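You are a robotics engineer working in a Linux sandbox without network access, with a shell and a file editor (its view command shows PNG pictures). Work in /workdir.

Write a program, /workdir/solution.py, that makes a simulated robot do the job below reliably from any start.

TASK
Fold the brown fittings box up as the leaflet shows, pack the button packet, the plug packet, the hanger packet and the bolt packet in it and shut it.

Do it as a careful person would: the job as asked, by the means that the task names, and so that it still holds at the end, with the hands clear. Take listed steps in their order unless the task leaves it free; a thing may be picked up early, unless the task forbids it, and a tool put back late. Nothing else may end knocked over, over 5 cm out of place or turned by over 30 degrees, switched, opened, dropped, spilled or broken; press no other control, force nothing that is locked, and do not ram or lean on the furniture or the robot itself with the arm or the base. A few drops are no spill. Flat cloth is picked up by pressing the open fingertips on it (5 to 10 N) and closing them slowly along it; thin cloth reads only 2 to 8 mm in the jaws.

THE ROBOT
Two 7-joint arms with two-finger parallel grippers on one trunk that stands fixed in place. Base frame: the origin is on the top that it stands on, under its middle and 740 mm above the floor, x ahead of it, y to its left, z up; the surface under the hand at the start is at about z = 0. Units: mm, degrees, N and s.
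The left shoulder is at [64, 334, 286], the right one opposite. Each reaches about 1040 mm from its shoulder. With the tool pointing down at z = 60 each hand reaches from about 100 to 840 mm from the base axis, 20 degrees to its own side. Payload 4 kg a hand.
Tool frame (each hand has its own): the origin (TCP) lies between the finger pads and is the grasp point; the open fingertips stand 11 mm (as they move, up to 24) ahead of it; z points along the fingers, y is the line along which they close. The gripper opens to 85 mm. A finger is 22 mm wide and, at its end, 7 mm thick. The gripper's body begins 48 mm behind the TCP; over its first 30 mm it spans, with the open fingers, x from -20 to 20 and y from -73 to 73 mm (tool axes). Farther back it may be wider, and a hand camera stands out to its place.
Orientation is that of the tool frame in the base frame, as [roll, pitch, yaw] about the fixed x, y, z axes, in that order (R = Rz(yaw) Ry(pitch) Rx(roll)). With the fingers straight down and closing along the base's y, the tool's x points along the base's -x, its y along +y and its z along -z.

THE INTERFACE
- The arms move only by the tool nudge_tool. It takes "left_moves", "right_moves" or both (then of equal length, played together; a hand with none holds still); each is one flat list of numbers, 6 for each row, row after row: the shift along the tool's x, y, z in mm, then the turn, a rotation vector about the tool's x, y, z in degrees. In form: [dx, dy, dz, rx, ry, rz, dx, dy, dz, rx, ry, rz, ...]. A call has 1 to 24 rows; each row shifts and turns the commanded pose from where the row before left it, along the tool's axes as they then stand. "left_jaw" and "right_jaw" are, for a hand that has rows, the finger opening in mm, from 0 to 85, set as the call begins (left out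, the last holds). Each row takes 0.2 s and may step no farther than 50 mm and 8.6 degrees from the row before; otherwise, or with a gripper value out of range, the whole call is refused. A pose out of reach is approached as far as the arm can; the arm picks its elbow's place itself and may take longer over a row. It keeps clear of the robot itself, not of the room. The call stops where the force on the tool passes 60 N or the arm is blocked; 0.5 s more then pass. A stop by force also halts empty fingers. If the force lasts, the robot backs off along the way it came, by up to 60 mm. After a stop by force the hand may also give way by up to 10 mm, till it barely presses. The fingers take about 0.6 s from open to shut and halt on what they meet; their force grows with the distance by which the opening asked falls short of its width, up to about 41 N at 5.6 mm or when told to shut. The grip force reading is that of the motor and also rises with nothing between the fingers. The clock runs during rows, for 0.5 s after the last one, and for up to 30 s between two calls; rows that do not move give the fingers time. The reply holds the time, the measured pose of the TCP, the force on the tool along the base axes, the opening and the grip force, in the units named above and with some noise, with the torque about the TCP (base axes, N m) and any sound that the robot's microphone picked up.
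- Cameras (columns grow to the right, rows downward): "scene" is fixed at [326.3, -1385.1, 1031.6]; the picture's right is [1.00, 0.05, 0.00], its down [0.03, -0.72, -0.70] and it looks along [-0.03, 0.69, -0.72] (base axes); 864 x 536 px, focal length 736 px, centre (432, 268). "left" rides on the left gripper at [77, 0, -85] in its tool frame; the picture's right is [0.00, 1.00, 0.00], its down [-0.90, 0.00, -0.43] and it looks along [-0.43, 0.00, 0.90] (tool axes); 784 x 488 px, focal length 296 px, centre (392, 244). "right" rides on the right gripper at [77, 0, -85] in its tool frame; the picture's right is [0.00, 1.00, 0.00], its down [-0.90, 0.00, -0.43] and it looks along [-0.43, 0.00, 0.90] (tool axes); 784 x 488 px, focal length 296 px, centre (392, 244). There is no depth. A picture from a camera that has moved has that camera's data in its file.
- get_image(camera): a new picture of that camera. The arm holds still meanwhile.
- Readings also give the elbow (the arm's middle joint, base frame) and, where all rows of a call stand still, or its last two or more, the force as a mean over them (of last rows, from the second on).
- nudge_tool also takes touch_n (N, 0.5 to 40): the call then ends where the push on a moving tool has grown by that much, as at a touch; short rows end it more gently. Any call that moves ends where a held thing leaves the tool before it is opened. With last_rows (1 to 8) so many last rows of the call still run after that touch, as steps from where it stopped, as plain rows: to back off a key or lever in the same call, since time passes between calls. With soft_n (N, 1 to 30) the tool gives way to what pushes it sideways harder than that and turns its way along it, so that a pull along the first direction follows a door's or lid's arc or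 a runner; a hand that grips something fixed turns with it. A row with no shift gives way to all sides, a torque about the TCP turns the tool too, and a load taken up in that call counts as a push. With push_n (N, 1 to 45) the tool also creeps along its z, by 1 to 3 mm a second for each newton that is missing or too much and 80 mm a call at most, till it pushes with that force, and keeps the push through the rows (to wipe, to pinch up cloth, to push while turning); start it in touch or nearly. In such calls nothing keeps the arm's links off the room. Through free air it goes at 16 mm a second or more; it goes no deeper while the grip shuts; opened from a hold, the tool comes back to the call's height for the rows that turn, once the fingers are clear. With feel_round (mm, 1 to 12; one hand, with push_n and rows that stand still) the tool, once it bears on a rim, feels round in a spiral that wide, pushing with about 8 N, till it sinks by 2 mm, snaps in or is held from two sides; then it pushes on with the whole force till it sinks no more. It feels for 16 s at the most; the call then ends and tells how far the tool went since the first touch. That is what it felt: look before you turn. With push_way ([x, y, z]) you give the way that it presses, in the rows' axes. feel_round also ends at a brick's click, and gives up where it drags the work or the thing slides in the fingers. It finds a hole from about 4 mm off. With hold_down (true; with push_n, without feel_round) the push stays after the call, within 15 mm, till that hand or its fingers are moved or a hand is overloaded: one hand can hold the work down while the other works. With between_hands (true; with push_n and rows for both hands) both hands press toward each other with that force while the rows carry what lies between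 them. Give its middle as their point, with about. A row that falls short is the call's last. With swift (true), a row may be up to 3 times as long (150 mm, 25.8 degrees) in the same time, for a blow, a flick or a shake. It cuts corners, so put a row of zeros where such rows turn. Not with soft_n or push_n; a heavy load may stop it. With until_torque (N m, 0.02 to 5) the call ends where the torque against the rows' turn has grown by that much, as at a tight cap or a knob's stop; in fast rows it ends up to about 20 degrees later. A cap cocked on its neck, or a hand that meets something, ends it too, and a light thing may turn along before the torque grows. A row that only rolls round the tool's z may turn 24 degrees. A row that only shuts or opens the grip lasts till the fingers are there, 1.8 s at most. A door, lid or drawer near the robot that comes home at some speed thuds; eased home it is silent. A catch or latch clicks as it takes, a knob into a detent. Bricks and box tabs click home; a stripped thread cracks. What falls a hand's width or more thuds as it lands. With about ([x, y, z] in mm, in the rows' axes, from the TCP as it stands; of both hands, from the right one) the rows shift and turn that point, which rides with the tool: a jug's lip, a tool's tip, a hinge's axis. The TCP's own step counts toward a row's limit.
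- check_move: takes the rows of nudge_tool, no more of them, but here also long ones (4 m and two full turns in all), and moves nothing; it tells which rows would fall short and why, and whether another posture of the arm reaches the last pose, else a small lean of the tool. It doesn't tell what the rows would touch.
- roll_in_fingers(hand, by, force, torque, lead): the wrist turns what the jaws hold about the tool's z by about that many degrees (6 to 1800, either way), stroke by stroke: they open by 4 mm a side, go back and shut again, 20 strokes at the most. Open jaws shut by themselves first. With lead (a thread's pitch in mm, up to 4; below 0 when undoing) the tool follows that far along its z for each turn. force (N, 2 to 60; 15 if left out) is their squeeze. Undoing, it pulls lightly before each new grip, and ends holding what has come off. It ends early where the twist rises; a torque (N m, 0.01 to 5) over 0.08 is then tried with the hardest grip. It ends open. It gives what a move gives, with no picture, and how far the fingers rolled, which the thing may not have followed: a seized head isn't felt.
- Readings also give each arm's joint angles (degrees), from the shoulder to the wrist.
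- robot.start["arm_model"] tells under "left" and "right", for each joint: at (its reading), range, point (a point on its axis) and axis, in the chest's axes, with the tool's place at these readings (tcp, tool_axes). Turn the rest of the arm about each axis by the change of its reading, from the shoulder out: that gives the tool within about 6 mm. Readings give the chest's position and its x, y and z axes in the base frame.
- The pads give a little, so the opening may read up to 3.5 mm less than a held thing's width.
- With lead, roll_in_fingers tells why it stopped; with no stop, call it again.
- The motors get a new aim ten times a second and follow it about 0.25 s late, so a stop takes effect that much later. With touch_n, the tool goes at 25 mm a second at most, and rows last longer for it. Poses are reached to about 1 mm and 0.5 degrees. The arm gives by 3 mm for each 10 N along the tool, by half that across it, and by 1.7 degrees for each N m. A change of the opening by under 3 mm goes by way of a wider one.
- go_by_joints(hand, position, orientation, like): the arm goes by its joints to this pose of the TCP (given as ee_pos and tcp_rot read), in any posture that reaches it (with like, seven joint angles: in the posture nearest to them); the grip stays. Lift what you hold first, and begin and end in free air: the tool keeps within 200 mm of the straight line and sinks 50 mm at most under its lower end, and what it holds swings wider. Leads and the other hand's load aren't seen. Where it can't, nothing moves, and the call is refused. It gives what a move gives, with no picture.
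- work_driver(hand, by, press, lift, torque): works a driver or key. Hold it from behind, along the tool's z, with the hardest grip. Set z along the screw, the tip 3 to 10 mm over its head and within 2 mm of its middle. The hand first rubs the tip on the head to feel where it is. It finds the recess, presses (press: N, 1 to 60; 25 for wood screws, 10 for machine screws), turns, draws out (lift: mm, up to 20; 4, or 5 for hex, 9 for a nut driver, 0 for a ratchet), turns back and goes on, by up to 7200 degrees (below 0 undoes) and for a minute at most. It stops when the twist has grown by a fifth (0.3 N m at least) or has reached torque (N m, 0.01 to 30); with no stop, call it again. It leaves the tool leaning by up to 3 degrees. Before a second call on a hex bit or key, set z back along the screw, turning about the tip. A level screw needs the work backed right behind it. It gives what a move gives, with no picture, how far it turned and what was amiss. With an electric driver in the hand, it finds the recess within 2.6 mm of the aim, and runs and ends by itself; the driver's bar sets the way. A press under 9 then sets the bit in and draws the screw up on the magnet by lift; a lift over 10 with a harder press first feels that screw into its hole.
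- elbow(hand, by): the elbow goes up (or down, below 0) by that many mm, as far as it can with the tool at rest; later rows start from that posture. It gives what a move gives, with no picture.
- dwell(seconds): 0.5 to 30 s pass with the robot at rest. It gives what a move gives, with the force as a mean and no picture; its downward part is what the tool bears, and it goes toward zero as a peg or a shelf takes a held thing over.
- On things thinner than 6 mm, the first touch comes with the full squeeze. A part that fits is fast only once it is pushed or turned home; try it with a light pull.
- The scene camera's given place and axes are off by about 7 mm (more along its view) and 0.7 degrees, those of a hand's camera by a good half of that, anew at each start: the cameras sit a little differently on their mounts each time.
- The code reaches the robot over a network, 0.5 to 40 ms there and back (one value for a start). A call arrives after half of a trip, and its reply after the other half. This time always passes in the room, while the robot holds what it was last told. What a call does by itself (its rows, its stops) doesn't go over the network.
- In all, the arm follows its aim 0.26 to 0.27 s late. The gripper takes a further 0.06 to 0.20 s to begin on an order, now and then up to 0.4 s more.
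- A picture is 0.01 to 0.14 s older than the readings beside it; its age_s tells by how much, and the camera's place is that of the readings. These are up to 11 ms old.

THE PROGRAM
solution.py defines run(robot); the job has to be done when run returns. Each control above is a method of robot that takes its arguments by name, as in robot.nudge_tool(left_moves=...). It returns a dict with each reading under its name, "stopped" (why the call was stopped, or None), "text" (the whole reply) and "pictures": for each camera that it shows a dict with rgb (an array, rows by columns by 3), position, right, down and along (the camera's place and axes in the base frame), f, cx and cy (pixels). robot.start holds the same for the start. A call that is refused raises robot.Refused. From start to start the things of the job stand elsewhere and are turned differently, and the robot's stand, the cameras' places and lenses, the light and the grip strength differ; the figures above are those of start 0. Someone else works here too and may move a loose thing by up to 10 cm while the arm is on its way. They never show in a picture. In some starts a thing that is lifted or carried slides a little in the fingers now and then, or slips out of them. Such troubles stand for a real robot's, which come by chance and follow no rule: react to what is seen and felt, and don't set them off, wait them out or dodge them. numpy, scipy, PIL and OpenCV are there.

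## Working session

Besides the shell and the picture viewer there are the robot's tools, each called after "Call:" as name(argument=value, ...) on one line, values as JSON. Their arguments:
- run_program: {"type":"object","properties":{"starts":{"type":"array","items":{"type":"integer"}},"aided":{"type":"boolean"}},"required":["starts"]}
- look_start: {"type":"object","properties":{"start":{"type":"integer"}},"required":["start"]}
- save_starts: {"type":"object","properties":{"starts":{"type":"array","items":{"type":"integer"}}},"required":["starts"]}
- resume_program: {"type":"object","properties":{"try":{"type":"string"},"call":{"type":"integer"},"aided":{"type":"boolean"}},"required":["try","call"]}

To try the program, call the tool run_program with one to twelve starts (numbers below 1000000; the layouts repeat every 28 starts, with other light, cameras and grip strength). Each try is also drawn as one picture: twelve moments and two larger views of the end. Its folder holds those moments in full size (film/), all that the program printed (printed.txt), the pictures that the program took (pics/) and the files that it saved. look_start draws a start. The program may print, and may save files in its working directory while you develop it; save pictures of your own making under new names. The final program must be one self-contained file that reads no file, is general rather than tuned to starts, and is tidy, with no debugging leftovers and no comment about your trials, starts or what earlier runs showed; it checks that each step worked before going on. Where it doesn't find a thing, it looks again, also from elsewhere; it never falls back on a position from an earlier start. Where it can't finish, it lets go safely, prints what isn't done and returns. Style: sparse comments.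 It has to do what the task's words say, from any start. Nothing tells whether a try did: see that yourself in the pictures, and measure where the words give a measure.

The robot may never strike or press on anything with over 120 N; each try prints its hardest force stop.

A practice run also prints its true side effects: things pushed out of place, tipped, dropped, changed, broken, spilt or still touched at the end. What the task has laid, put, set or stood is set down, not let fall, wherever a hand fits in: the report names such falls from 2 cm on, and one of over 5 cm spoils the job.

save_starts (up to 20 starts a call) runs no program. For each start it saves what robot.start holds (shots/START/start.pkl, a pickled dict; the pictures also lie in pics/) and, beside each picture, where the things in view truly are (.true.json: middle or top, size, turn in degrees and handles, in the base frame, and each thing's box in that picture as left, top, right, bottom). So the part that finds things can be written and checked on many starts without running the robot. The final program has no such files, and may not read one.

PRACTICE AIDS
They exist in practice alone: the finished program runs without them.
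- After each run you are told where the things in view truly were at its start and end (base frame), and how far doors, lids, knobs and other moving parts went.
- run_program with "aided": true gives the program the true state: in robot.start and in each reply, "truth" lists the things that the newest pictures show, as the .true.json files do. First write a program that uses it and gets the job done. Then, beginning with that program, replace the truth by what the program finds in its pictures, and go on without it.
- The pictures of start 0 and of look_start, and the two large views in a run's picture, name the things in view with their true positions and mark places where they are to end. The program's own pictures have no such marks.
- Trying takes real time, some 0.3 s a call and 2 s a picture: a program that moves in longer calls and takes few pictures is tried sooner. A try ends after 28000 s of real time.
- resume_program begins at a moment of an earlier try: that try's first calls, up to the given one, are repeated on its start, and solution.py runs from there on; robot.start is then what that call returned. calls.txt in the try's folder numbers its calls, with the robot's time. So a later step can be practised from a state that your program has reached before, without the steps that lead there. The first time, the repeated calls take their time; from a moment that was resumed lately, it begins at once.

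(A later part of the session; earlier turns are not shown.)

```bash
cd /workdir && ls && wc -l src/* dev/tail.py && cat build
```

```text
build
crop
dev
film
last
pics
runs
shots
solution.py
src
start0
summ.py
  239 src/a_geom.py
  117 src/b_box.py
  289 src/c_vision.py
  217 src/d_arms.py
  401 src/e_ways.py
  198 src/f_plan.py
  411 src/g_job.py
   66 dev/tail.py
 1938 total
#!/usr/bin/env python3
# build [final] [until=name] [fails=n] [state=RUN:CALL]
import sys,glob,re
a=dict((x.split('=')+[1])[:2] for x in sys.argv[1:])
s=''.join(open(f).read() for f in sorted(glob.glob('/workdir/src/[a-y]_*.py')))
if 'final' in a: s=''.join(l for l in s.splitlines(True) if not l.lstrip().startswith('note('))
else:
    st,c=None,0
    if 'state' in a:
        r,c=a['state'].split(':'); st=open(glob.glob(f'/workdir/runs/{r}/state{c}.pkl')[0],'rb').read()
    s+=f"\n\nUNTIL={a.get('until')!r}; MAXFAIL={a.get('fails',4)}; CALL0={c}; STATE={st!r}\n"+open('/workdir/dev/tail.py').read()
compile(s,'s','exec'); open('/workdir/solution.py','w').write(s); print(len(s.splitlines()),'lines')
```

```bash
cd /workdir && cat src/g_job.py && cat dev/tail.py
```

```text
# ---------------------------------------------------------------- the job

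Grasp = namedtuple("Grasp", "score hand jaw width poses")


class Job:
    def __init__(self, robot):
        self.rig = Rig(robot)
        self.arms = {hand: Arm(self.rig, hand) for hand in HANDS}
        self.done, self.packets, self.holding = frozenset(), {}, {}
        self.room = self.place = self.planner = None

    @property
    def shape(self):
        return shape_after(self.done)

    # -------- looking

    def survey(self):
        """Looks all round from above the furniture, and finds the table, the leaflet, the blank and the packets."""
        spots, views = {}, [View(*item, self.rig.mounts) for item in self.rig.reply["pictures"].items()]
        for hand, arm in self.arms.items():
            T, foot = arm.measured(), SHOULDER[hand] * (1, 1, 0)
            out = vec(min(T[0, 3], 310), T[1, 3], 0) - foot
            spots[hand] = foot + unit(out) * np.clip(norm(out), 250, 450) + Z * 420, atan(out[1], out[0])
            arm.move(raised(T, 350 - T[2, 3]), pose(spots[hand][0], T[:3, :3]), step=45)
        for rolls in ((-135, -45, 45, 135), (165, 90, 0, -90)):
            for roll in rolls:
                for hand, arm in self.arms.items():
                    arm.jump(pointing(*spots[hand], roll=roll))
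                views += self.rig.look(*HANDS)
            views += self.rig.look("scene")
            table_score, table = find_table(views)
            leaflet_score, leaflet, table = find_leaflet(views, table)
            note("room", table_score, table, leaflet_score, leaflet)
            if table_score > 0.1 and leaflet_score > 0.45:
                break
        else:
            raise Failed("the table and the leaflet weren't both found")
        self.room = Room(table, leaflet)
        for camera in CAMERAS:
            self.rig.mounts.white[camera] = table_white([view for view in views if view.camera == camera], self.room)
        fit = self.find_box(views[3:])
        self.rig.mounts.offsets, self.rig.mounts.certainty = fit.offsets, fit.certainty
        for name in PACKETS:
            self.find_packet(name, views[3:])
        middle = np.mean([sighting.place for sighting in self.packets.values()], 0)
        self.planner = Planner(self.room, self.place, "left" if middle[1] > 0 else "right")

    def lookouts(self, *spots):
        """Views of these spots from one side after another."""
        for toward, spot in product((0, 90, 270, 180, 45, 315), spots):
            tip = vec(spot[0] + 110 * cos(toward), spot[1] + 110 * sin(toward), 220)
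            options = [(self.room.margin(hand, T[None], [np.eye(4)], 85)[0], hand, T) for hand in HANDS
                       for T in (pointing(tip, toward, lean) for lean in (0, 15, -15))]
            margin, hand, T = max(options, key=lambda option: min(option[0], 30))
            if margin > 10:
                self.travel(self.arms[hand], T)
                yield self.rig.look(hand, "scene")

    def find_box(self, views):
        """Finds the box wherever it is now."""
        spots = [self.room.table if self.place is None else self.place]
        for more in chain([[]], self.lookouts(*spots)):
            views = views + more
            guesses = [self.place, find_card(views, self.shape, self.room)[1]]
            fits = [fit_card(views, self.shape, guess, (25, 12, 6, 3)) for guess in guesses if guess is not None]
            fit = max(fits, key=lambda fit: fit.share, default=None)
            note("find_box", [(f.place, f.doubt, f.share) for f in fits], fit=fit)
            if fit and fit.share > 0.4 and fit.doubt < 1.5:
                self.place = fit.place
                return fit
        raise Failed("the box wasn't found")

    def check_box(self, *cameras):
        """Corrects the box's place, which must be about right."""
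        views = self.rig.look(*cameras)
        fit = fit_card(views, self.shape, self.place, (12, 6, 3))
        note("check_box", fit.place - self.place, fit=fit, job=self, views=views)
        if fit.share < 0.35 or norm((fit.place - self.place) * (1, 1, 3)) > 14:
            raise Failed("the box isn't where it was")
        self.place = fit.place
        return views

    def find_packet(self, name, views, *spots):
        spots += (*(sighting.place for sighting in self.packets.values()), self.place)
        for more in chain([views], self.lookouts(*spots)):
            sighting = min((find_packet(view, name, self.room) for view in more), key=lambda found: found.error)
            note("packet", name, sighting)
            if sighting.error < 6:
                self.packets[name] = sighting
                return
        raise Failed(f"the {name} packet wasn't found")

    # -------- getting about

    def travel(self, arm, T, make_room=True):
        other, into_box = self.arms[OTHER[arm.hand]], inv(planar((0, 0, 0) if self.place is None else self.place))

        def gap(posture):
            height = (posture.centres[..., 2] - posture.radii).min(-1) - 62
            return np.min([height, self.room.gap(posture), posture.gap(other.posture()),
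                           self.shape.gap(apply(into_box, posture.centres), posture.radii)], 0)

        make_room = make_room and other.hand not in self.holding
        if not make_room or Posture(arm.hand, T, 85).gap(other.posture()) > 10:
            for refused in range(5):
                route = next(islice(arm.routes(T, gap), refused, None), None)
                if route is None:
                    break
                with suppress(Refused):
                    for via in route:
                        arm.jump(via)
                    return
                note("refused", arm.hand, len(route))
        if not make_room:
            raise Failed(f"the {arm.hand} arm found no way")
        self.rest(other)
        self.travel(arm, T, False)

    def rest(self, arm):
        """Folds an arm away, as far from the other as the room allows."""
        turns = np.arange(100, -61, -20) * MIRROR[arm.hand]
        turns = np.r_[turns[:4], vec(130, 160) * MIRROR[arm.hand], turns[4:]]
        poses = np.array([pointing(SHOULDER[arm.hand] + vec(290 * cos(a), 290 * sin(a), 120), a) for a in turns])
        margins = np.minimum(self.room.margin(arm.hand, poses, [np.eye(4)], 85), 12)
        self.travel(arm, poses[margins.argmax()], False)

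    def keep_apart(self, arm, poses):
        other = self.arms[OTHER[arm.hand]]
        if Posture(arm.hand, np.array(poses), 85).gap(other.posture()).min() < 50:
            self.rest(other)

    def hover(self, arm, frame, way):
        arm.grip(min(arm.jaw, way.jaw))
        self.travel(arm, frame @ way.poses[0])
        arm.frame = frame
        arm.settle(way.jaw)

    def approach(self, arm, way):
        """Brings a hand to where a way begins, checking the box's place from there."""
        self.hover(arm, planar(self.place), way)
        self.check_box(arm.hand, *self.holding, "scene")
        arm.frame = planar(self.place)
        arm.move(way.poses[0])

    def take_hold(self, arm, hold):
        self.keep_apart(arm, planar(self.place) @ np.array(hold.poses))
        self.approach(arm, hold)
        self.holding[arm.hand] = hold
        hold.perform(arm)

    def release(self, arm):
        self.holding.pop(arm.hand).release(arm)

    def let_go(self):
        """Takes both hands up and off the work."""
        for arm in sorted(self.arms.values(), key=lambda arm: arm.hand in self.holding):
            with suppress(Failed):
                arm.frame, T = np.eye(4), arm.measured()
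                if arm.jaw < arm.width() - 1:
                    arm.grip(min(arm.width() + 16, 85))
                if T[2, 3] < HOVER + 15:
                    arm.move(raised(arm.aim, HOVER + 30 - T[2, 3]), step=10)
        self.holding.clear()

    # -------- moving the box

    def carry(self, move):
        arm, grasp = self.arms[move.hand], move.grasp
        self.keep_apart(arm, planar(self.planner.path(self.done, self.place, move)) @ grasp.poses[1])
        self.take_hold(arm, grasp)
        path = self.planner.path(self.done, self.place, move)
        turned = np.cumsum(np.abs(np.diff(path[:, 2]))) // 30
        for part in np.unique(turned):
            places = path[1:][turned == part]
            arm.move(*inv(arm.frame) @ planar(places) @ grasp.poses[1])
            self.place, arm.frame = places[-1], planar(places[-1])
            note("  carried", self.place, arm.reading("joint angles"), arm=arm)
            grasp.check(arm)
            arm.raise_elbow()
        self.release(arm)

    def drag(self, move):
        """Draws the flat blank along under the fingertips, which slip on it by about a third."""
        for _ in range(14):
            path = self.planner.path(self.done, self.place, move) * (1, 1, 0)
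            if norm(path[-1] - path[0]) < 6:
                return
            shift = next(end - path[0] for k, end in reversed(list(enumerate(path))) if k == 1 or (
                norm(end - path[0]) < 130 and segment_distance(path[:k], path[0], end).max() < 6))
            frames = planar(self.place + np.outer((-0.24, 0.5, 1.24), shift))
            margin, hand, press = max(
                ((self.room.margin(hand, frames, press.poses, 0).min(), hand, press)
                 for press, hand in product(DRAGS, HANDS)), key=lambda it: min(it[0], 25) - it[2].lean / 8)
            if margin <= 0:
                raise Failed("no hand can reach to drag the blank")
            arm = self.arms[hand]
            self.keep_apart(arm, frames @ press.poses[1])
            self.hover(arm, frames[0], press)
            press.drag(arm, 1.48 * shift @ frames[0, :3, :3])
            self.place = self.place + shift
            note("dragged", hand, press.lean, shift, self.place)
            self.find_box(self.rig.look(hand, "scene"))

    # -------- the packets

    def packet_grasp(self, name, hands, skews, rolls):
        place, size = self.packets[name][1:]
        others = [apply(planar(other.place), outline(block(other.size, 0)[[0, 2, 6, 4], :2], 6)[0] + Z * other.size[2])
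                  for key, other in self.packets.items() if key != name]
        tree, best = cKDTree(np.vstack(others + [-Z * 1000])), Grasp(0, *[None] * 4)
        for hand, skew, roll, spare in product(hands, skews, rolls, (26, 12)):
            width = size[0 if roll % 180 else 1]
            jaw = min(width + spare, 85)
            T = pointing(Z * max(6, 3 + 11 * abs(sin(skew))), roll, skew, jaw=width)
            posture, poses = Posture(hand, planar(place) @ T, jaw), [raised(T, HOVER), T]
            near = min((tree.query(posture.centres)[0] - posture.radii).min(),
                       self.shape.gap(apply(inv(planar(self.place)), posture.centres), posture.radii))
            score = min(self.room.margin(hand, planar([place]), poses, jaw)[0], 3 * (near + 3),
                        AMPLE - abs(skew) / 10 - (26 - jaw + width) / 3)
            if score > best.score:
                best = Grasp(score, hand, jaw, width, poses)
        return best

    def packing_grasp(self, name):
        return self.packet_grasp(name, [self.planner.packer], (0,), (0, 180))

    def any_grasp(self, name):
        return self.packet_grasp(name, (self.planner.packer, OTHER[self.planner.packer]),
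                                 (0, 14, -14, 28, -28, 42, -42), (0, 180, 90, 270))

    def aim_at_packet(self, name, choose):
        """Hovers over a packet till it is seen to lie where the hand will close."""
        for _ in range(4):
            grasp, expected = choose(name), self.packets[name]
            if not grasp.hand:
                raise Failed(f"there is no room to grip the {name} packet")
            arm = self.arms[grasp.hand]
            self.keep_apart(arm, planar(expected.place) @ np.array(grasp.poses))
            self.hover(arm, planar(expected.place), grasp)
            self.find_packet(name, self.rig.look(arm.hand), expected.place)
            off = self.packets[name].place - expected.place
            off[2] = wrap(2 * off[2]) / 2
            if norm(off) < 9 and norm(arm.measured()[:3, 3] - (arm.frame @ grasp.poses[0])[:3, 3]) < 9:
                arm.frame = planar(expected.place + off)
                return arm, grasp
        raise Failed(f"the {name} packet wasn't seen clearly")

    def shift_packet(self, name, arm, grasp, target, into_box=False):
        """Picks a packet up and sets it down with its frame at target."""
        def held():
            return abs(arm.width() - grasp.width) < 8

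        def set_down():
            with suppress(Failed):
                arm.land(grasp.poses[1])
            note("  put", name, arm=arm)
            kept = held()
            arm.grip(min(grasp.width + 10, 85))
            arm.move(raised(arm.here(), 40), grasp.poses[0])
            return kept

        arm.move(raised(grasp.poses[1], 70))
        arm.lower(grasp.poses[1])
        arm.grip(0)
        note("  picked", name, arm=arm)
        if not held():
            raise Failed(f"the {name} packet isn't between the fingers")
        try:
            arm.move(grasp.poses[0], step=20)
            self.travel(arm, target @ grasp.poses[0])
            if into_box and held():
                target = inv(planar(self.place)) @ target
                self.check_box(arm.hand, "scene")
                target = planar(self.place) @ target
        except Failed:
            if held():
                self.travel(arm, arm.frame @ grasp.poses[0])
                set_down()
            raise
        arm.frame = target
        arm.move(grasp.poses[0])
        if not (held() and set_down()):
            raise Failed(f"the {name} packet slipped")
        self.packets[name] = self.packets[name]._replace(place=place_of(target))

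    def swept_gap(self, actions):
        """Gives a function for the distance of points from the table area that the actions need."""
        free, corner, cell = np.ones((500, 560), np.uint8), vec(-1000, -1400), 5
        for done, place, action in actions:
            points, places = shape_after(done).shadow, [place]
            if isinstance(action, Move):
                places = self.planner.path(done, place, action)
            else:
                points = np.vstack([points, step_for(action).trodden])
            for spots in apply(planar(places), points):
                cv2.fillConvexPoly(free, cv2.convexHull(np.int32((spots[:, 1::-1] - corner[::-1]) / cell + 0.5)), 0)
        distance = ndimage.distance_transform_edt(free) * cell
        return lambda points: distance[tuple(np.int32((points[:, :2] - corner) / cell + 0.5).T)]

    def park(self, name, gap):
        """Sets a packet down out of the way, where the packing hand can reach it."""
        arm, grasp = self.aim_at_packet(name, self.any_grasp)
        places = vec(*product(range(-300, 900, 20), range(-1000, 1001, 20), range(0, 360, 60)))
        places = places[(self.room.on_table(places) > 60) & (gap(places) > 35)]
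        frames, upright = planar(places), [pointing(Z * z) for z in (6, HOVER)]
        apart = [norm((places - other.place)[:, :2], axis=1) - 85 for key, other in self.packets.items() if key != name]
        scores = np.min([self.room.margin(arm.hand, frames, grasp.poses, 85), gap(places) - 55, *apart,
                         self.room.margin(self.planner.packer, frames, upright, 85) - 8], 0)
        best = (np.minimum(scores, 40) - 0.03 * norm((places - self.packets[name].place)[:, :2], axis=1)).argmax()
        note("park", name, grasp.hand, grasp.score, places[best], scores[best])
        if scores[best] <= 0:
            raise Failed(f"there is no free spot for the {name} packet")
        self.keep_apart(arm, frames[best] @ np.array(grasp.poses))
        self.shift_packet(name, arm, grasp, frames[best])

    def in_box(self, name):
        corners = apply(inv(planar(self.place)) @ planar(self.packets[name].place), block(self.packets[name].size, 0))
        return (np.abs(corners[:, :2]) < (SIDE_X + 5, END_Y + 2)).all()

    def clear_way(self, actions, needed):
        if not self.packets:
            return
        gap = self.swept_gap(actions)
        waiting = [name for name, (_, place, size) in self.packets.items()
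                   if gap(apply(planar(place), block(size, 0))).min() < needed or not self.packing_grasp(name).hand]
        while waiting:
            waiting.sort(key=lambda name: self.any_grasp(name).score)
            self.park(waiting.pop(), gap)

    def pack(self):
        while self.packets:
            name = max(self.packets, key=lambda name: self.packing_grasp(name).score)
            arm, grasp = self.aim_at_packet(name, self.packing_grasp)
            slots = raised(planar(self.place) @ planar([(*SLOTS[name], yaw) for yaw in (0, 180)]), CARD)
            slot = slots[self.room.margin(arm.hand, slots, grasp.poses, 48).argmax()]
            self.keep_apart(arm, slot @ np.array(grasp.poses))
            self.shift_packet(name, arm, grasp, slot, into_box=True)
            del self.packets[name]
        views = next(self.lookouts(self.place))
        for name in PACKETS:
            self.find_packet(name, views)
            if self.in_box(name):
                del self.packets[name]
        if self.packets:
            raise Failed("not all packets are in the box")

    # -------- the steps

    def fold(self, name, hand, way, hold):
        arm, other = self.arms[hand], self.arms[OTHER[hand]]
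        self.take_hold(other, hold)
        self.approach(arm, way)
        way.perform(arm, *((other, hold) if name == "lid" else ()))
        self.release(other)
        before, after = self.shape, shape_after(self.done | {name})
        if name not in ("front", "back") and shows_card(self.rig.look(hand, "scene"), before.points_on(name), after,
                                                        planar(self.place)):
            raise Failed("the panel is still seen where it was")

    def follow(self, actions):
        """Carries a plan out. Tells whether it had to stop at a step that has no room where the box now is."""
        self.clear_way(actions, 25)
        for _, _, action in actions:
            note("==", action if not isinstance(action, Move) else (action.hand, action.target), job=self)
            self.clear_way([(self.done, self.place, action)], 8)
            if isinstance(action, Move):
                (self.carry if action.grasp else self.drag)(action)
                continue
            choice = best_options(self.room, action, planar([self.place]), 1, self.planner.packer)[1][0]
            if not choice:
                return True
            if action == "pack":
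                self.pack()
            else:
                self.fold(action, *choice)
            self.done |= {action}
        return False

    def finish(self):
        self.survey()
        cramped = lost = False
        for _ in range(16):
            try:
                if lost:
                    self.find_box(self.rig.look(*CAMERAS))
                    views = self.rig.look(*CAMERAS)
                    for name in self.packets:
                        self.find_packet(name, views, self.packets[name].place)
                cramped, lost = self.follow(self.planner.plan(self.done, self.place, cramped)), False
            except Failed as failure:
                print(f"Trying again: {failure}")
                note("FAILED", failure, trace=True)
                self.let_go()
                cramped, lost = False, True
            if not next_steps(self.done):
                return
        raise Failed("too many tries failed")


def run(robot):
    job = Job(robot)
    note("start", job=job)
    try:
        job.finish()
    except Failed as failure:
        left = [name for name in sum(PHASES, []) if name not in job.done]
        print(f"Not finished: {failure}. Steps not done: {left}")
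    finally:
        job.let_go()


# ======== development only
import pickle as _pk, time as _time, traceback as _tb, os as _os
np.set_printoptions(precision=1, suppress=True, linewidth=250)
_log = open('log.txt', 'w'); _S = dict(job=None, calls=0, truth={}, pics=0)
def _things(r):
    t = r.get('truth') or []
    return {x['name'].replace('brown fittings box', '').strip() or 'box': x for x in (t['things'] if isinstance(t, dict) else t)}
def _trueplace(T):
    b = T['box']; ys = [wrap(atan(T[n]['axis'][1], T[n]['axis'][0]) - sg - b['yaw']) for n, sg in (('front wall', 180), ('back wall', 0), ('left side', 90), ('right side', -90)) if n in T]
    return vec(*b['centre'][:2], b['yaw'] + (np.mean(ys) / 2 if ys else 0))
def _f(v):
    if isinstance(v, (float, np.floating)): return '%.2f' % v if abs(v) < 3 else '%.1f' % v
    if isinstance(v, np.ndarray): return '[' + ' '.join('%.0f' % a if abs(a) > 9.9 else '%.1f' % a for a in v.ravel()) + ']'
    if isinstance(v, (tuple, list)): return '(' + ' '.join(map(_f, v)) + ')'
    return str(v)
def note(*a, arm=None, fit=None, job=None, views=None, trace=False):
    if job: _S['job'] = job
    job = _S['job']; T = _S['truth']; out = [_f(v) for v in a]; g = lambda v: ' '.join('%.0f' % x for x in v)
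    if arm:
        H = arm.here(); out += ['| tip', g(H[:3, 3] + H[:3, 2] * 24), 'e', g((arm.measured() - arm.aim)[:3, 3] @ arm.frame[:3, :3]), 'F', g(arm.force()), 'w', str(arm.width())]
        now = {''.join(w[0] for w in n.split()): round(t['now']) for n, t in sorted(T.items()) if 'now' in t}; old = _S.setdefault('ang', {})
        out += [f'{k}={v}' for k, v in now.items() if abs(v - old.get(k, 0)) > 1]; old.update({k: v for k, v in now.items() if abs(v - old.get(k, 0)) > 1})
        if 'box' in T: out += ['box', _f(place_of(inv(arm.frame) @ planar(_trueplace(T))))] + (['tilt%.0f' % T['box']['tilt']] if T['box']['tilt'] > 1 else [])
    if fit:
        out += ['doubt %.2f share %.2f' % (fit.doubt, fit.share), 'pic%d' % _S['pics']]
        if 'box' in T: out += ['ERR', _f(place_of(inv(planar(_trueplace(T))) @ planar(fit.place)))]
    if a[0] == '==' or trace: out += ['call', str(_S['calls']), 't', str(job.rig.reply['time']), 'cpu %.0f' % _time.process_time()]
    if a[0] == '==':
        m = job.rig.mounts
        _pk.dump(dict(done=job.done, packets={k: tuple(v) for k, v in job.packets.items()}, room=(job.room.table, job.room.leaflet), place=job.place, mounts=m.__dict__, clicks=job.rig.clicks, grid=(job.planner.corner, job.planner.packer), arms={h: (x.aim, x.jaw) for h, x in job.arms.items()}), open('state%d.pkl' % _S['calls'], 'wb'))
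    if fit: _S.setdefault('fits', []).append((_S['pics'], job.done, job.place, tuple(fit[:3]), _trueplace(T) if 'box' in T else None)); _pk.dump(_S['fits'], open('fits.pkl', 'wb'))
    if trace: out += [' < '.join(f'{f.name}' for f in _tb.extract_tb(a[1].__traceback__)[::-1][:4])]
    print(*out, file=_log, flush=True)
    if trace:
        _S['fails'] = _S.get('fails', 0) + 1
        if _S['fails'] >= MAXFAIL: raise SystemExit
    if a[0] == '==' and UNTIL in job.done: raise SystemExit
class _Spy:
    def __init__(s, r): s._r = r; s.start = r.start; s.Refused = r.Refused; _S['truth'] = _things(r.start)
    def __getattr__(s, n):
        def f(**k):
            try: r = getattr(s._r, n)(**k)
            except s._r.Refused as e: print('REFUSED', n, str(e)[:200], file=_log, flush=True); raise
            _S['calls'] += 1; _S['pics'] += n == 'get_image'; _S['truth'] = _things(r)
            if r.get('heard'): print('HEARD', r['heard'], file=_log, flush=True)
            if r.get('stopped') and 'was asked' not in r['stopped'] and 'left the tool' not in r['stopped']: print('STOP', _S['calls'], r['stopped'][:150], file=_log, flush=True)
            for key in r:
                if 'out of reach' in key: print('SHORT', _S['calls'], r[key], file=_log, flush=True)
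            return r
        return f
_run = run
def run(robot):
    if STATE:
        st = _pk.loads(STATE)
        def survey(job):
            job.done, job.place, job.room = st['done'], st['place'], Room(*st['room']); job.packets = {k: Sighting(*v) for k, v in st['packets'].items()}
            job.rig.mounts.__dict__.update(st['mounts']); job.rig.clicks = st['clicks']
            for h, (aim, jaw) in st['arms'].items(): x = job.arms[h]; x.aim, x.jaw, x.ordered_jaw = aim, jaw, jaw
            job.planner = Planner(job.room, *st['grid'])
        Job.survey = survey; _S['calls'] = CALL0
    try: _run(_Spy(robot))
    except SystemExit: pass
    except Exception: print(_tb.format_exc(), file=_log, flush=True)
    print('END t', _S['job'].rig.reply['time'], 'cpu %.0f' % _time.process_time(), file=_log, flush=True)
```

```bash
cd /workdir && cat src/a_geom.py src/b_box.py
```

```text
"""Fold the fittings box, pack the four packets and shut it.

Box frame: origin under the middle of the base, y toward the lid, z up. Units: mm, degrees, N.
Poses are 4x4 matrices.
"""
from collections import namedtuple
from contextlib import suppress
from functools import cache, cached_property, partial
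from itertools import chain, islice, product

import cv2
import numpy as np
from numpy.linalg import inv, norm
from scipy import ndimage
from scipy.sparse.csgraph import connected_components
from scipy.spatial import cKDTree
from scipy.spatial.transform import Rotation

HANDS = ("left", "right")
OTHER = {"left": "right", "right": "left"}
MIRROR = {"left": 1, "right": -1}
X, Y, Z = np.eye(3)


class Failed(Exception):
    """A step did not work."""


class Refused(Failed):
    """The robot would not make a move."""


# ---------------------------------------------------------------- geometry

def vec(*values):
    return np.array(values, float)


def cos(angle):
    return np.cos(np.radians(angle))


def sin(angle):
    return np.sin(np.radians(angle))


def atan(y, x):
    return np.degrees(np.arctan2(y, x))


def corner_angle(a, b, opposite):
    return np.degrees(np.arccos((a ** 2 + b ** 2 - opposite ** 2) / (2 * a * b)))


def wrap(angle):
    return (angle + 180) % 360 - 180


def unit(v):
    return v / np.maximum(norm(v, axis=-1, keepdims=True), 1e-9)


def dot(a, b):
    return np.einsum("...i,...i->...", a, b)


def pose(position, axes=np.eye(3)):
    T = np.eye(4)
    T[:3, :3], T[:3, 3] = axes, position
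    return T


def turn(axis, angle, about=(0, 0, 0)):
    R = Rotation.from_rotvec(np.multiply(axis, angle), degrees=True).as_matrix()
    return pose(about - R @ about, R)


def tool(position, z, y):
    return pose(position, np.column_stack([np.cross(y, z), y, z]))


def planar(place):
    """Poses on the table for places (x, y, yaw)."""
    place = np.asarray(place, float)
    T = np.zeros(place.shape[:-1] + (4, 4)) + np.eye(4)
    c, s = cos(place[..., 2]), sin(place[..., 2])
    T[..., 0, 0], T[..., 0, 1], T[..., 1, 0], T[..., 1, 1] = c, -s, s, c
    T[..., :2, 3] = place[..., :2]
    return T


def place_of(T):
    return vec(T[0, 3], T[1, 3], atan(T[1, 0], T[0, 0]))


def apply(T, points):
    return np.atleast_2d(points) @ np.swapaxes(T[..., :3, :3], -1, -2) + T[..., None, :3, 3]


def raised(T, height):
    return pose(Z * height) @ T


def difference(A, B):
    """Shift and rotation vector from pose A to pose B, in the axes of A."""
    D = inv(A) @ B
    return D[:3, 3], Rotation.from_matrix(D[:3, :3]).as_rotvec(degrees=True)


def stepped(A, shift, rotation):
    return A @ pose(shift) @ turn(rotation, 1)


def outline(corners, spacing):
    """Points along a closed polygon, and their outward normals."""
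    corners = np.asarray(corners, float)
    following = np.roll(corners, -1, 0)
    sense = np.sign((corners[:, 0] * following[:, 1] - corners[:, 1] * following[:, 0]).sum())
    points, normals = [], []
    for a, b in zip(corners, following):
        n = max(1, round(norm(b - a) / spacing))
        points += [vec(*(a + (b - a) * (k + 0.5) / n), 0) for k in range(n)]
        normals += [sense * unit(vec(b[1] - a[1], a[0] - b[0], 0))] * n
    return np.array(points), np.array(normals)


def rectangle(x0, x1, y0, y1):
    return [(x0, y0), (x1, y0), (x1, y1), (x0, y1)]


def at_height(corners, z):
    return np.column_stack([corners, np.full(len(corners), float(z))])


def segment_distance(points, a, b):
    along = np.clip(dot(points - a, b - a) / dot(b - a, b - a), 0, 1)
    off = points - a - along[..., None] * (b - a)
    return np.sqrt(dot(off, off))


# ---------------------------------------------------------------- the robot's build

UPPER_ARM, FOREARM, WRIST = 420.8, 314.3, 309.5
SHOULDER = {hand: vec(60, 330 * MIRROR[hand], 285.8) for hand in HANDS}
TRUNK = [(vec(60, 330, 0), vec(60, 330, 290), 50), (vec(60, -330, 0), vec(60, -330, 290), 50),
         (vec(0, 0, 0), vec(0, 0, 50), 48), (vec(-95, 0, 90), vec(45, 0, 80), 38),
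         (vec(0, 0, 90), vec(-240, 0, 990), 20)]


def tip_length(jaw):
    """How far the fingertips stand ahead of the TCP."""
    return np.sqrt(57.5 ** 2 - (jaw / 2 - 5.7) ** 2) - 33


@cache
def hand_spheres(jaw):
    """Spheres (x, y, z, radius) that fill a hand, the four of the fingertips first."""
    tip = tip_length(jaw)
    paired = [(0, jaw / 2, tip - 12, 12), (0, jaw / 2 + 2, tip - 30, 13), (0, 14 + 0.47 * jaw, -28, 19),
              (0, 30 + 0.3 * jaw, -48, 19), (0, 45 + 0.13 * jaw, -70, 20), (0, 30, -92, 24), (62, 24, -157, 27)]
    single = [(0, 0, -55, 22), (-44, 0, -103, 26), (80, 0, -102, 26), (0, 0, -112, 40), (0, 0, -155, 45),
              (0, 0, -205, 43), (0, 0, -255, 46), (0, 0, -WRIST, 54)]
    return np.array([(x, y * s, z, r) for x, y, z, r in paired for s in (1, -1)] + single)


class Posture:
    """An arm, elbow up, at one tool pose or at an array of them."""

    def __init__(self, hand, T, jaw=0):
        self.hand, self.T, self.spheres = hand, T, hand_spheres(round(jaw))
        self.radii = self.spheres[:, 3]
        self.wrist = T[..., :3, 3] - WRIST * T[..., :3, 2]
        d = self.wrist - SHOULDER[hand]
        self.span, self.radius = norm(d, axis=-1), norm(d[..., :2], axis=-1)
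        span = np.clip(self.span, 120, UPPER_ARM + FOREARM - 0.1)
        self.pitch = atan(self.radius, d[..., 2]) - corner_angle(UPPER_ARM, span, FOREARM)
        self.bend, self.out = 180 - corner_angle(UPPER_ARM, FOREARM, span), unit(d * vec(1, 1, 0))
        upper = self.out * sin(self.pitch)[..., None] + Z * cos(self.pitch)[..., None]
        self.elbow = SHOULDER[hand] + UPPER_ARM * upper

    @cached_property
    def centres(self):
        return apply(self.T, self.spheres[:, :3])

    @cached_property
    def joints(self):
        ez, ey, m = unit(self.wrist - self.elbow), np.cross(Z, self.out), MIRROR[self.hand]
        x, y, z = (self.T[..., :3, k] for k in range(3))
        return np.stack([-m * atan(self.out[..., 1], self.out[..., 0]), self.pitch, 0 * self.pitch, self.bend,
                         m * atan(dot(ey, z), dot(np.cross(ey, ez), z)),
                         np.degrees(np.arccos(np.clip(dot(ez, z), -1, 1))), m * atan(-dot(ez, y), dot(ez, x))], -1)

    def limb_spheres(self):
        shoulder, elbow, wrist = SHOULDER[self.hand], self.elbow[..., None, :], self.wrist[..., None, :]
        upper = shoulder + (elbow - shoulder) * vec(0.45, 0.65, 0.85, 1)[:, None]
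        fore = elbow + (wrist - elbow) * vec(0.25, 0.5, 0.75)[:, None]
        return np.concatenate([upper, fore], -2), vec(50, 50, 55, 65, 50, 45, 45)

    def range_margin(self):
        """Room left to the ends of the arm's reach and joints, a degree counting as 3 mm."""
        q = np.abs(self.joints)
        return np.min([self.span - 250, 722 - self.span, self.radius - 150, 3 * (165 - q[..., 0]),
                       3 * (160 - q[..., 4]), 3 * (113 - q[..., 5]), 3 * (q[..., 5] - 10),
                       3 * (168 - q[..., 6])], 0)

    def gap(self, other):
        """Clearance from the other arm."""
        apart = self.centres[..., :, None, :] - other.centres[..., None, :, :]
        hands = (np.sqrt(dot(apart, apart)) - self.radii[:, None] - other.radii).min((-1, -2))
        return np.minimum(hands, self.limb_gap(other))

    def limb_gap(self, other):
        gaps = []
        for a, b in ((self, other), (other, self)):
            centres, radii = a.limb_spheres()
            knots = [SHOULDER[b.hand], b.elbow, b.wrist, b.wrist + 200 * b.T[..., :3, 2]]
            for p, q in zip(knots, knots[1:]):
                gaps.append((segment_distance(centres, p[..., None, :], q[..., None, :]) - radii).min(-1) - 62)
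        return np.min(gaps, 0)


def forward(hand, joints):
    """Tool poses for rows of joint angles."""
    q, m = joints.T, MIRROR[hand]
    upper = Rotation.from_euler("ZY", np.column_stack([-m * q[0], q[1]]), degrees=True)
    fore = upper * Rotation.from_euler("ZY", np.column_stack([m * q[2], q[3]]), degrees=True)
    end = fore * Rotation.from_euler("ZYZ", np.column_stack([m * q[4], q[5], m * q[6] + 180]), degrees=True)
    T = np.tile(np.eye(4), (len(joints), 1, 1))
    T[:, :3, :3] = end.as_matrix()
    T[:, :3, 3] = SHOULDER[hand] + upper.apply(Z * UPPER_ARM) + fore.apply(Z * FOREARM) + end.apply(Z * WRIST)
    return T


def pointing(tip, toward=0, lean=0, roll=0, jaw=0):
    """Fingertips at tip, the hand leaning toward an azimuth, its camera that way turned on by roll."""
    down = tool(Z * tip_length(jaw), -Z, -Y)
    return pose(tip) @ turn(Z, toward) @ turn(Y, lean) @ turn(Z, roll) @ down


# ---------------------------------------------------------------- the things of the job

Panel = namedtuple("Panel", "parent hinge out corners")
Packet = namedtuple("Packet", "size hues")

CARD = 3.0
SIDE_X, END_Y, LID_X, LID_END, RIM = 86.5, 81.6, 81.7, 287.6, 56.0
TABLE_SIZE = (1300, 720)
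PACKETS = {"button": Packet((66, 40, 20), (255, 325)), "plug": Packet((64, 42, 18), (41, 66)),
           "hanger": Packet((70, 40, 18), (95, 175)), "bolt": Packet((62, 36, 18), (195, 240))}
SIDES = [("side", sx) for sx in (1, -1)]
EARS = [("ear", sx, sy) for sy in (-1, 1) for sx in (1, -1)]
WINGS = [("wing", sx) for sx in (1, -1)]
PHASES = [SIDES, EARS, ["front"], ["inner"], WINGS + ["flap"], ["pack"], ["back"], ["lid"]]


def cut_blank():
    def whole(half):
        return half + [(-x, y) for x, y in half[::-1]]

    panels = {"base": Panel(None, (0, 0), Y, rectangle(-SIDE_X, SIDE_X, -END_Y, END_Y)),
              "front": Panel("base", (0, -END_Y), -Y, rectangle(-88, 88, -134.6, -END_Y)),
              "top": Panel("front", (0, -134.6), -Y, rectangle(-84.5, 84.5, -141.5, -134.6)),
              "inner": Panel("top", (0, -141.5), -Y, whole([(84.5, -141.5), (81, -193), (67, -193), (64, -196),
                                                            (32, -196), (29, -193)])),
              "back": Panel("base", (0, END_Y), Y, rectangle(-88, 88, END_Y, 134.9)),
              "lid": Panel("back", (0, 134.9), Y, rectangle(-83, 83, 134.9, LID_END)),
              "flap": Panel("lid", (0, LID_END), Y, whole([(77, LID_END), (66, 333.1)]))}
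    ear = vec((90, 78.2), (138, 78.2), (138, 118), (128.2, 138.4), (90, 138.4))
    wing = vec((LID_X, 141), (92, 145), (104, 153), (116.5, 169.5), (127, 190), (127, 264), (LID_X, 282))
    for sx in (1, -1):
        panels["side", sx] = Panel("base", (sx * SIDE_X, 0), sx * X, rectangle(sx * SIDE_X, sx * 139.8, -78.2, 78.2))
        panels["wing", sx] = Panel("lid", (sx * LID_X, 0), sx * X, wing * (sx, 1))
        for sy in (1, -1):
            panels["ear", sx, sy] = Panel(("side", sx), (0, sy * 78.2), sy * Y, ear * (sx, sy))
    return panels


PANELS = cut_blank()


def crease_ranges(done):
    """Least and greatest angle of each crease, once the steps in done are done."""
    ranges = {name: (0, 0) for name in PANELS}
    for names, span in ((SIDES, (66, 92)), (EARS, (62, 98)), (WINGS, (76, 100)), (["flap"], (54, 84))):
        ranges.update({name: span for name in names if name in done})
    if "front" in done:
        ranges["front"] = (10, 32)
    if "inner" in done:
        ranges.update({name: (90, 90) for name in SIDES + EARS[:2] + ["front", "top", "inner"]})
    if "back" in done:
        ranges["back"] = (4, 24)
    if "lid" in done:
        ranges.update({name: (90, 90) for name in PANELS if name != "base"})
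    return ranges


def panel_poses(angles):
    poses = {None: np.eye(4)}
    for name, panel in PANELS.items():
        poses[name] = poses[panel.parent] @ turn(np.cross(panel.out, Z), angles[name], vec(*panel.hinge, CARD / 2))
    return poses


class Shape:
    """The card at one stage of the job, in the box frame."""

    def __init__(self, done):
        ranges = crease_ranges(done)
        extremes = [panel_poses({name: span[i if name in EARS else j] for name, span in ranges.items()})
                    for i, j in product((0, 1), repeat=2)]
        self.poses = panel_poses({name: np.mean(span) for name, span in ranges.items()})
        self.faces, edges, directions, cloud = [], [], [], []
        for name, panel in PANELS.items():
            firm = all(np.allclose(self.poses[name], poses[name]) for poses in extremes)
            points, outward = outline(panel.corners, 6)
            for poses in extremes[:1 if firm else 4]:
                self.faces += [apply(poses[name], at_height(panel.corners, z)) for z in (0, CARD)]
                cloud.append(apply(poses[name], points + Z * CARD / 2))
            if firm:
                T = self.poses[name]
                edges.append(np.stack([apply(T, points), apply(T, points + Z * CARD)], 1))
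                directions.append(np.stack([outward, np.cross(Z, outward)], 1) @ T[:3, :3].T)
        self.edges, self.directions, cloud = np.vstack(edges), np.vstack(directions), np.vstack(cloud)
        standing = cloud[cloud[:, 2] > 6]
        self.tree = cKDTree(np.vstack([standing, -Z * 1000]))
        self.shadow, self.standing = hull(cloud), hull(standing)

    def gap(self, centres, radii):
        return (self.tree.query(centres, distance_upper_bound=90)[0] - radii).min(-1) - CARD / 2

    def points_on(self, name):
        points = outline(PANELS[name].corners, 8)[0]
        return apply(self.poses[name], np.vstack([points * k + points.mean(0) * (1 - k) for k in (0.3, 0.55, 0.8)]))

    def flat_outline(self):
        """Points and normals along the free edges of what still lies flat."""
        flat = [panel.corners for name, panel in PANELS.items() if self.poses[name][2, 2] > 0.9]
        points, normals = (np.vstack(part) for part in zip(*(outline(corners, 8) for corners in flat)))
        free = [all(cv2.pointPolygonTest(np.float32(corners), tuple(q[:2]), False) < 0 for corners in flat)
                for q in points + normals * 8]
        return points[free], normals[free]


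def hull(points):
    """Points on the table along the convex outline of these."""
    if len(points) == 0:
        return points
    corners = cv2.approxPolyDP(cv2.convexHull(np.float32(points[:, :2])), 3, True)[:, 0]
    return np.vstack([at_height(corners, 0), outline(corners, 30)[0]])


@cache
def shape_after(done):
    return Shape(done)
```

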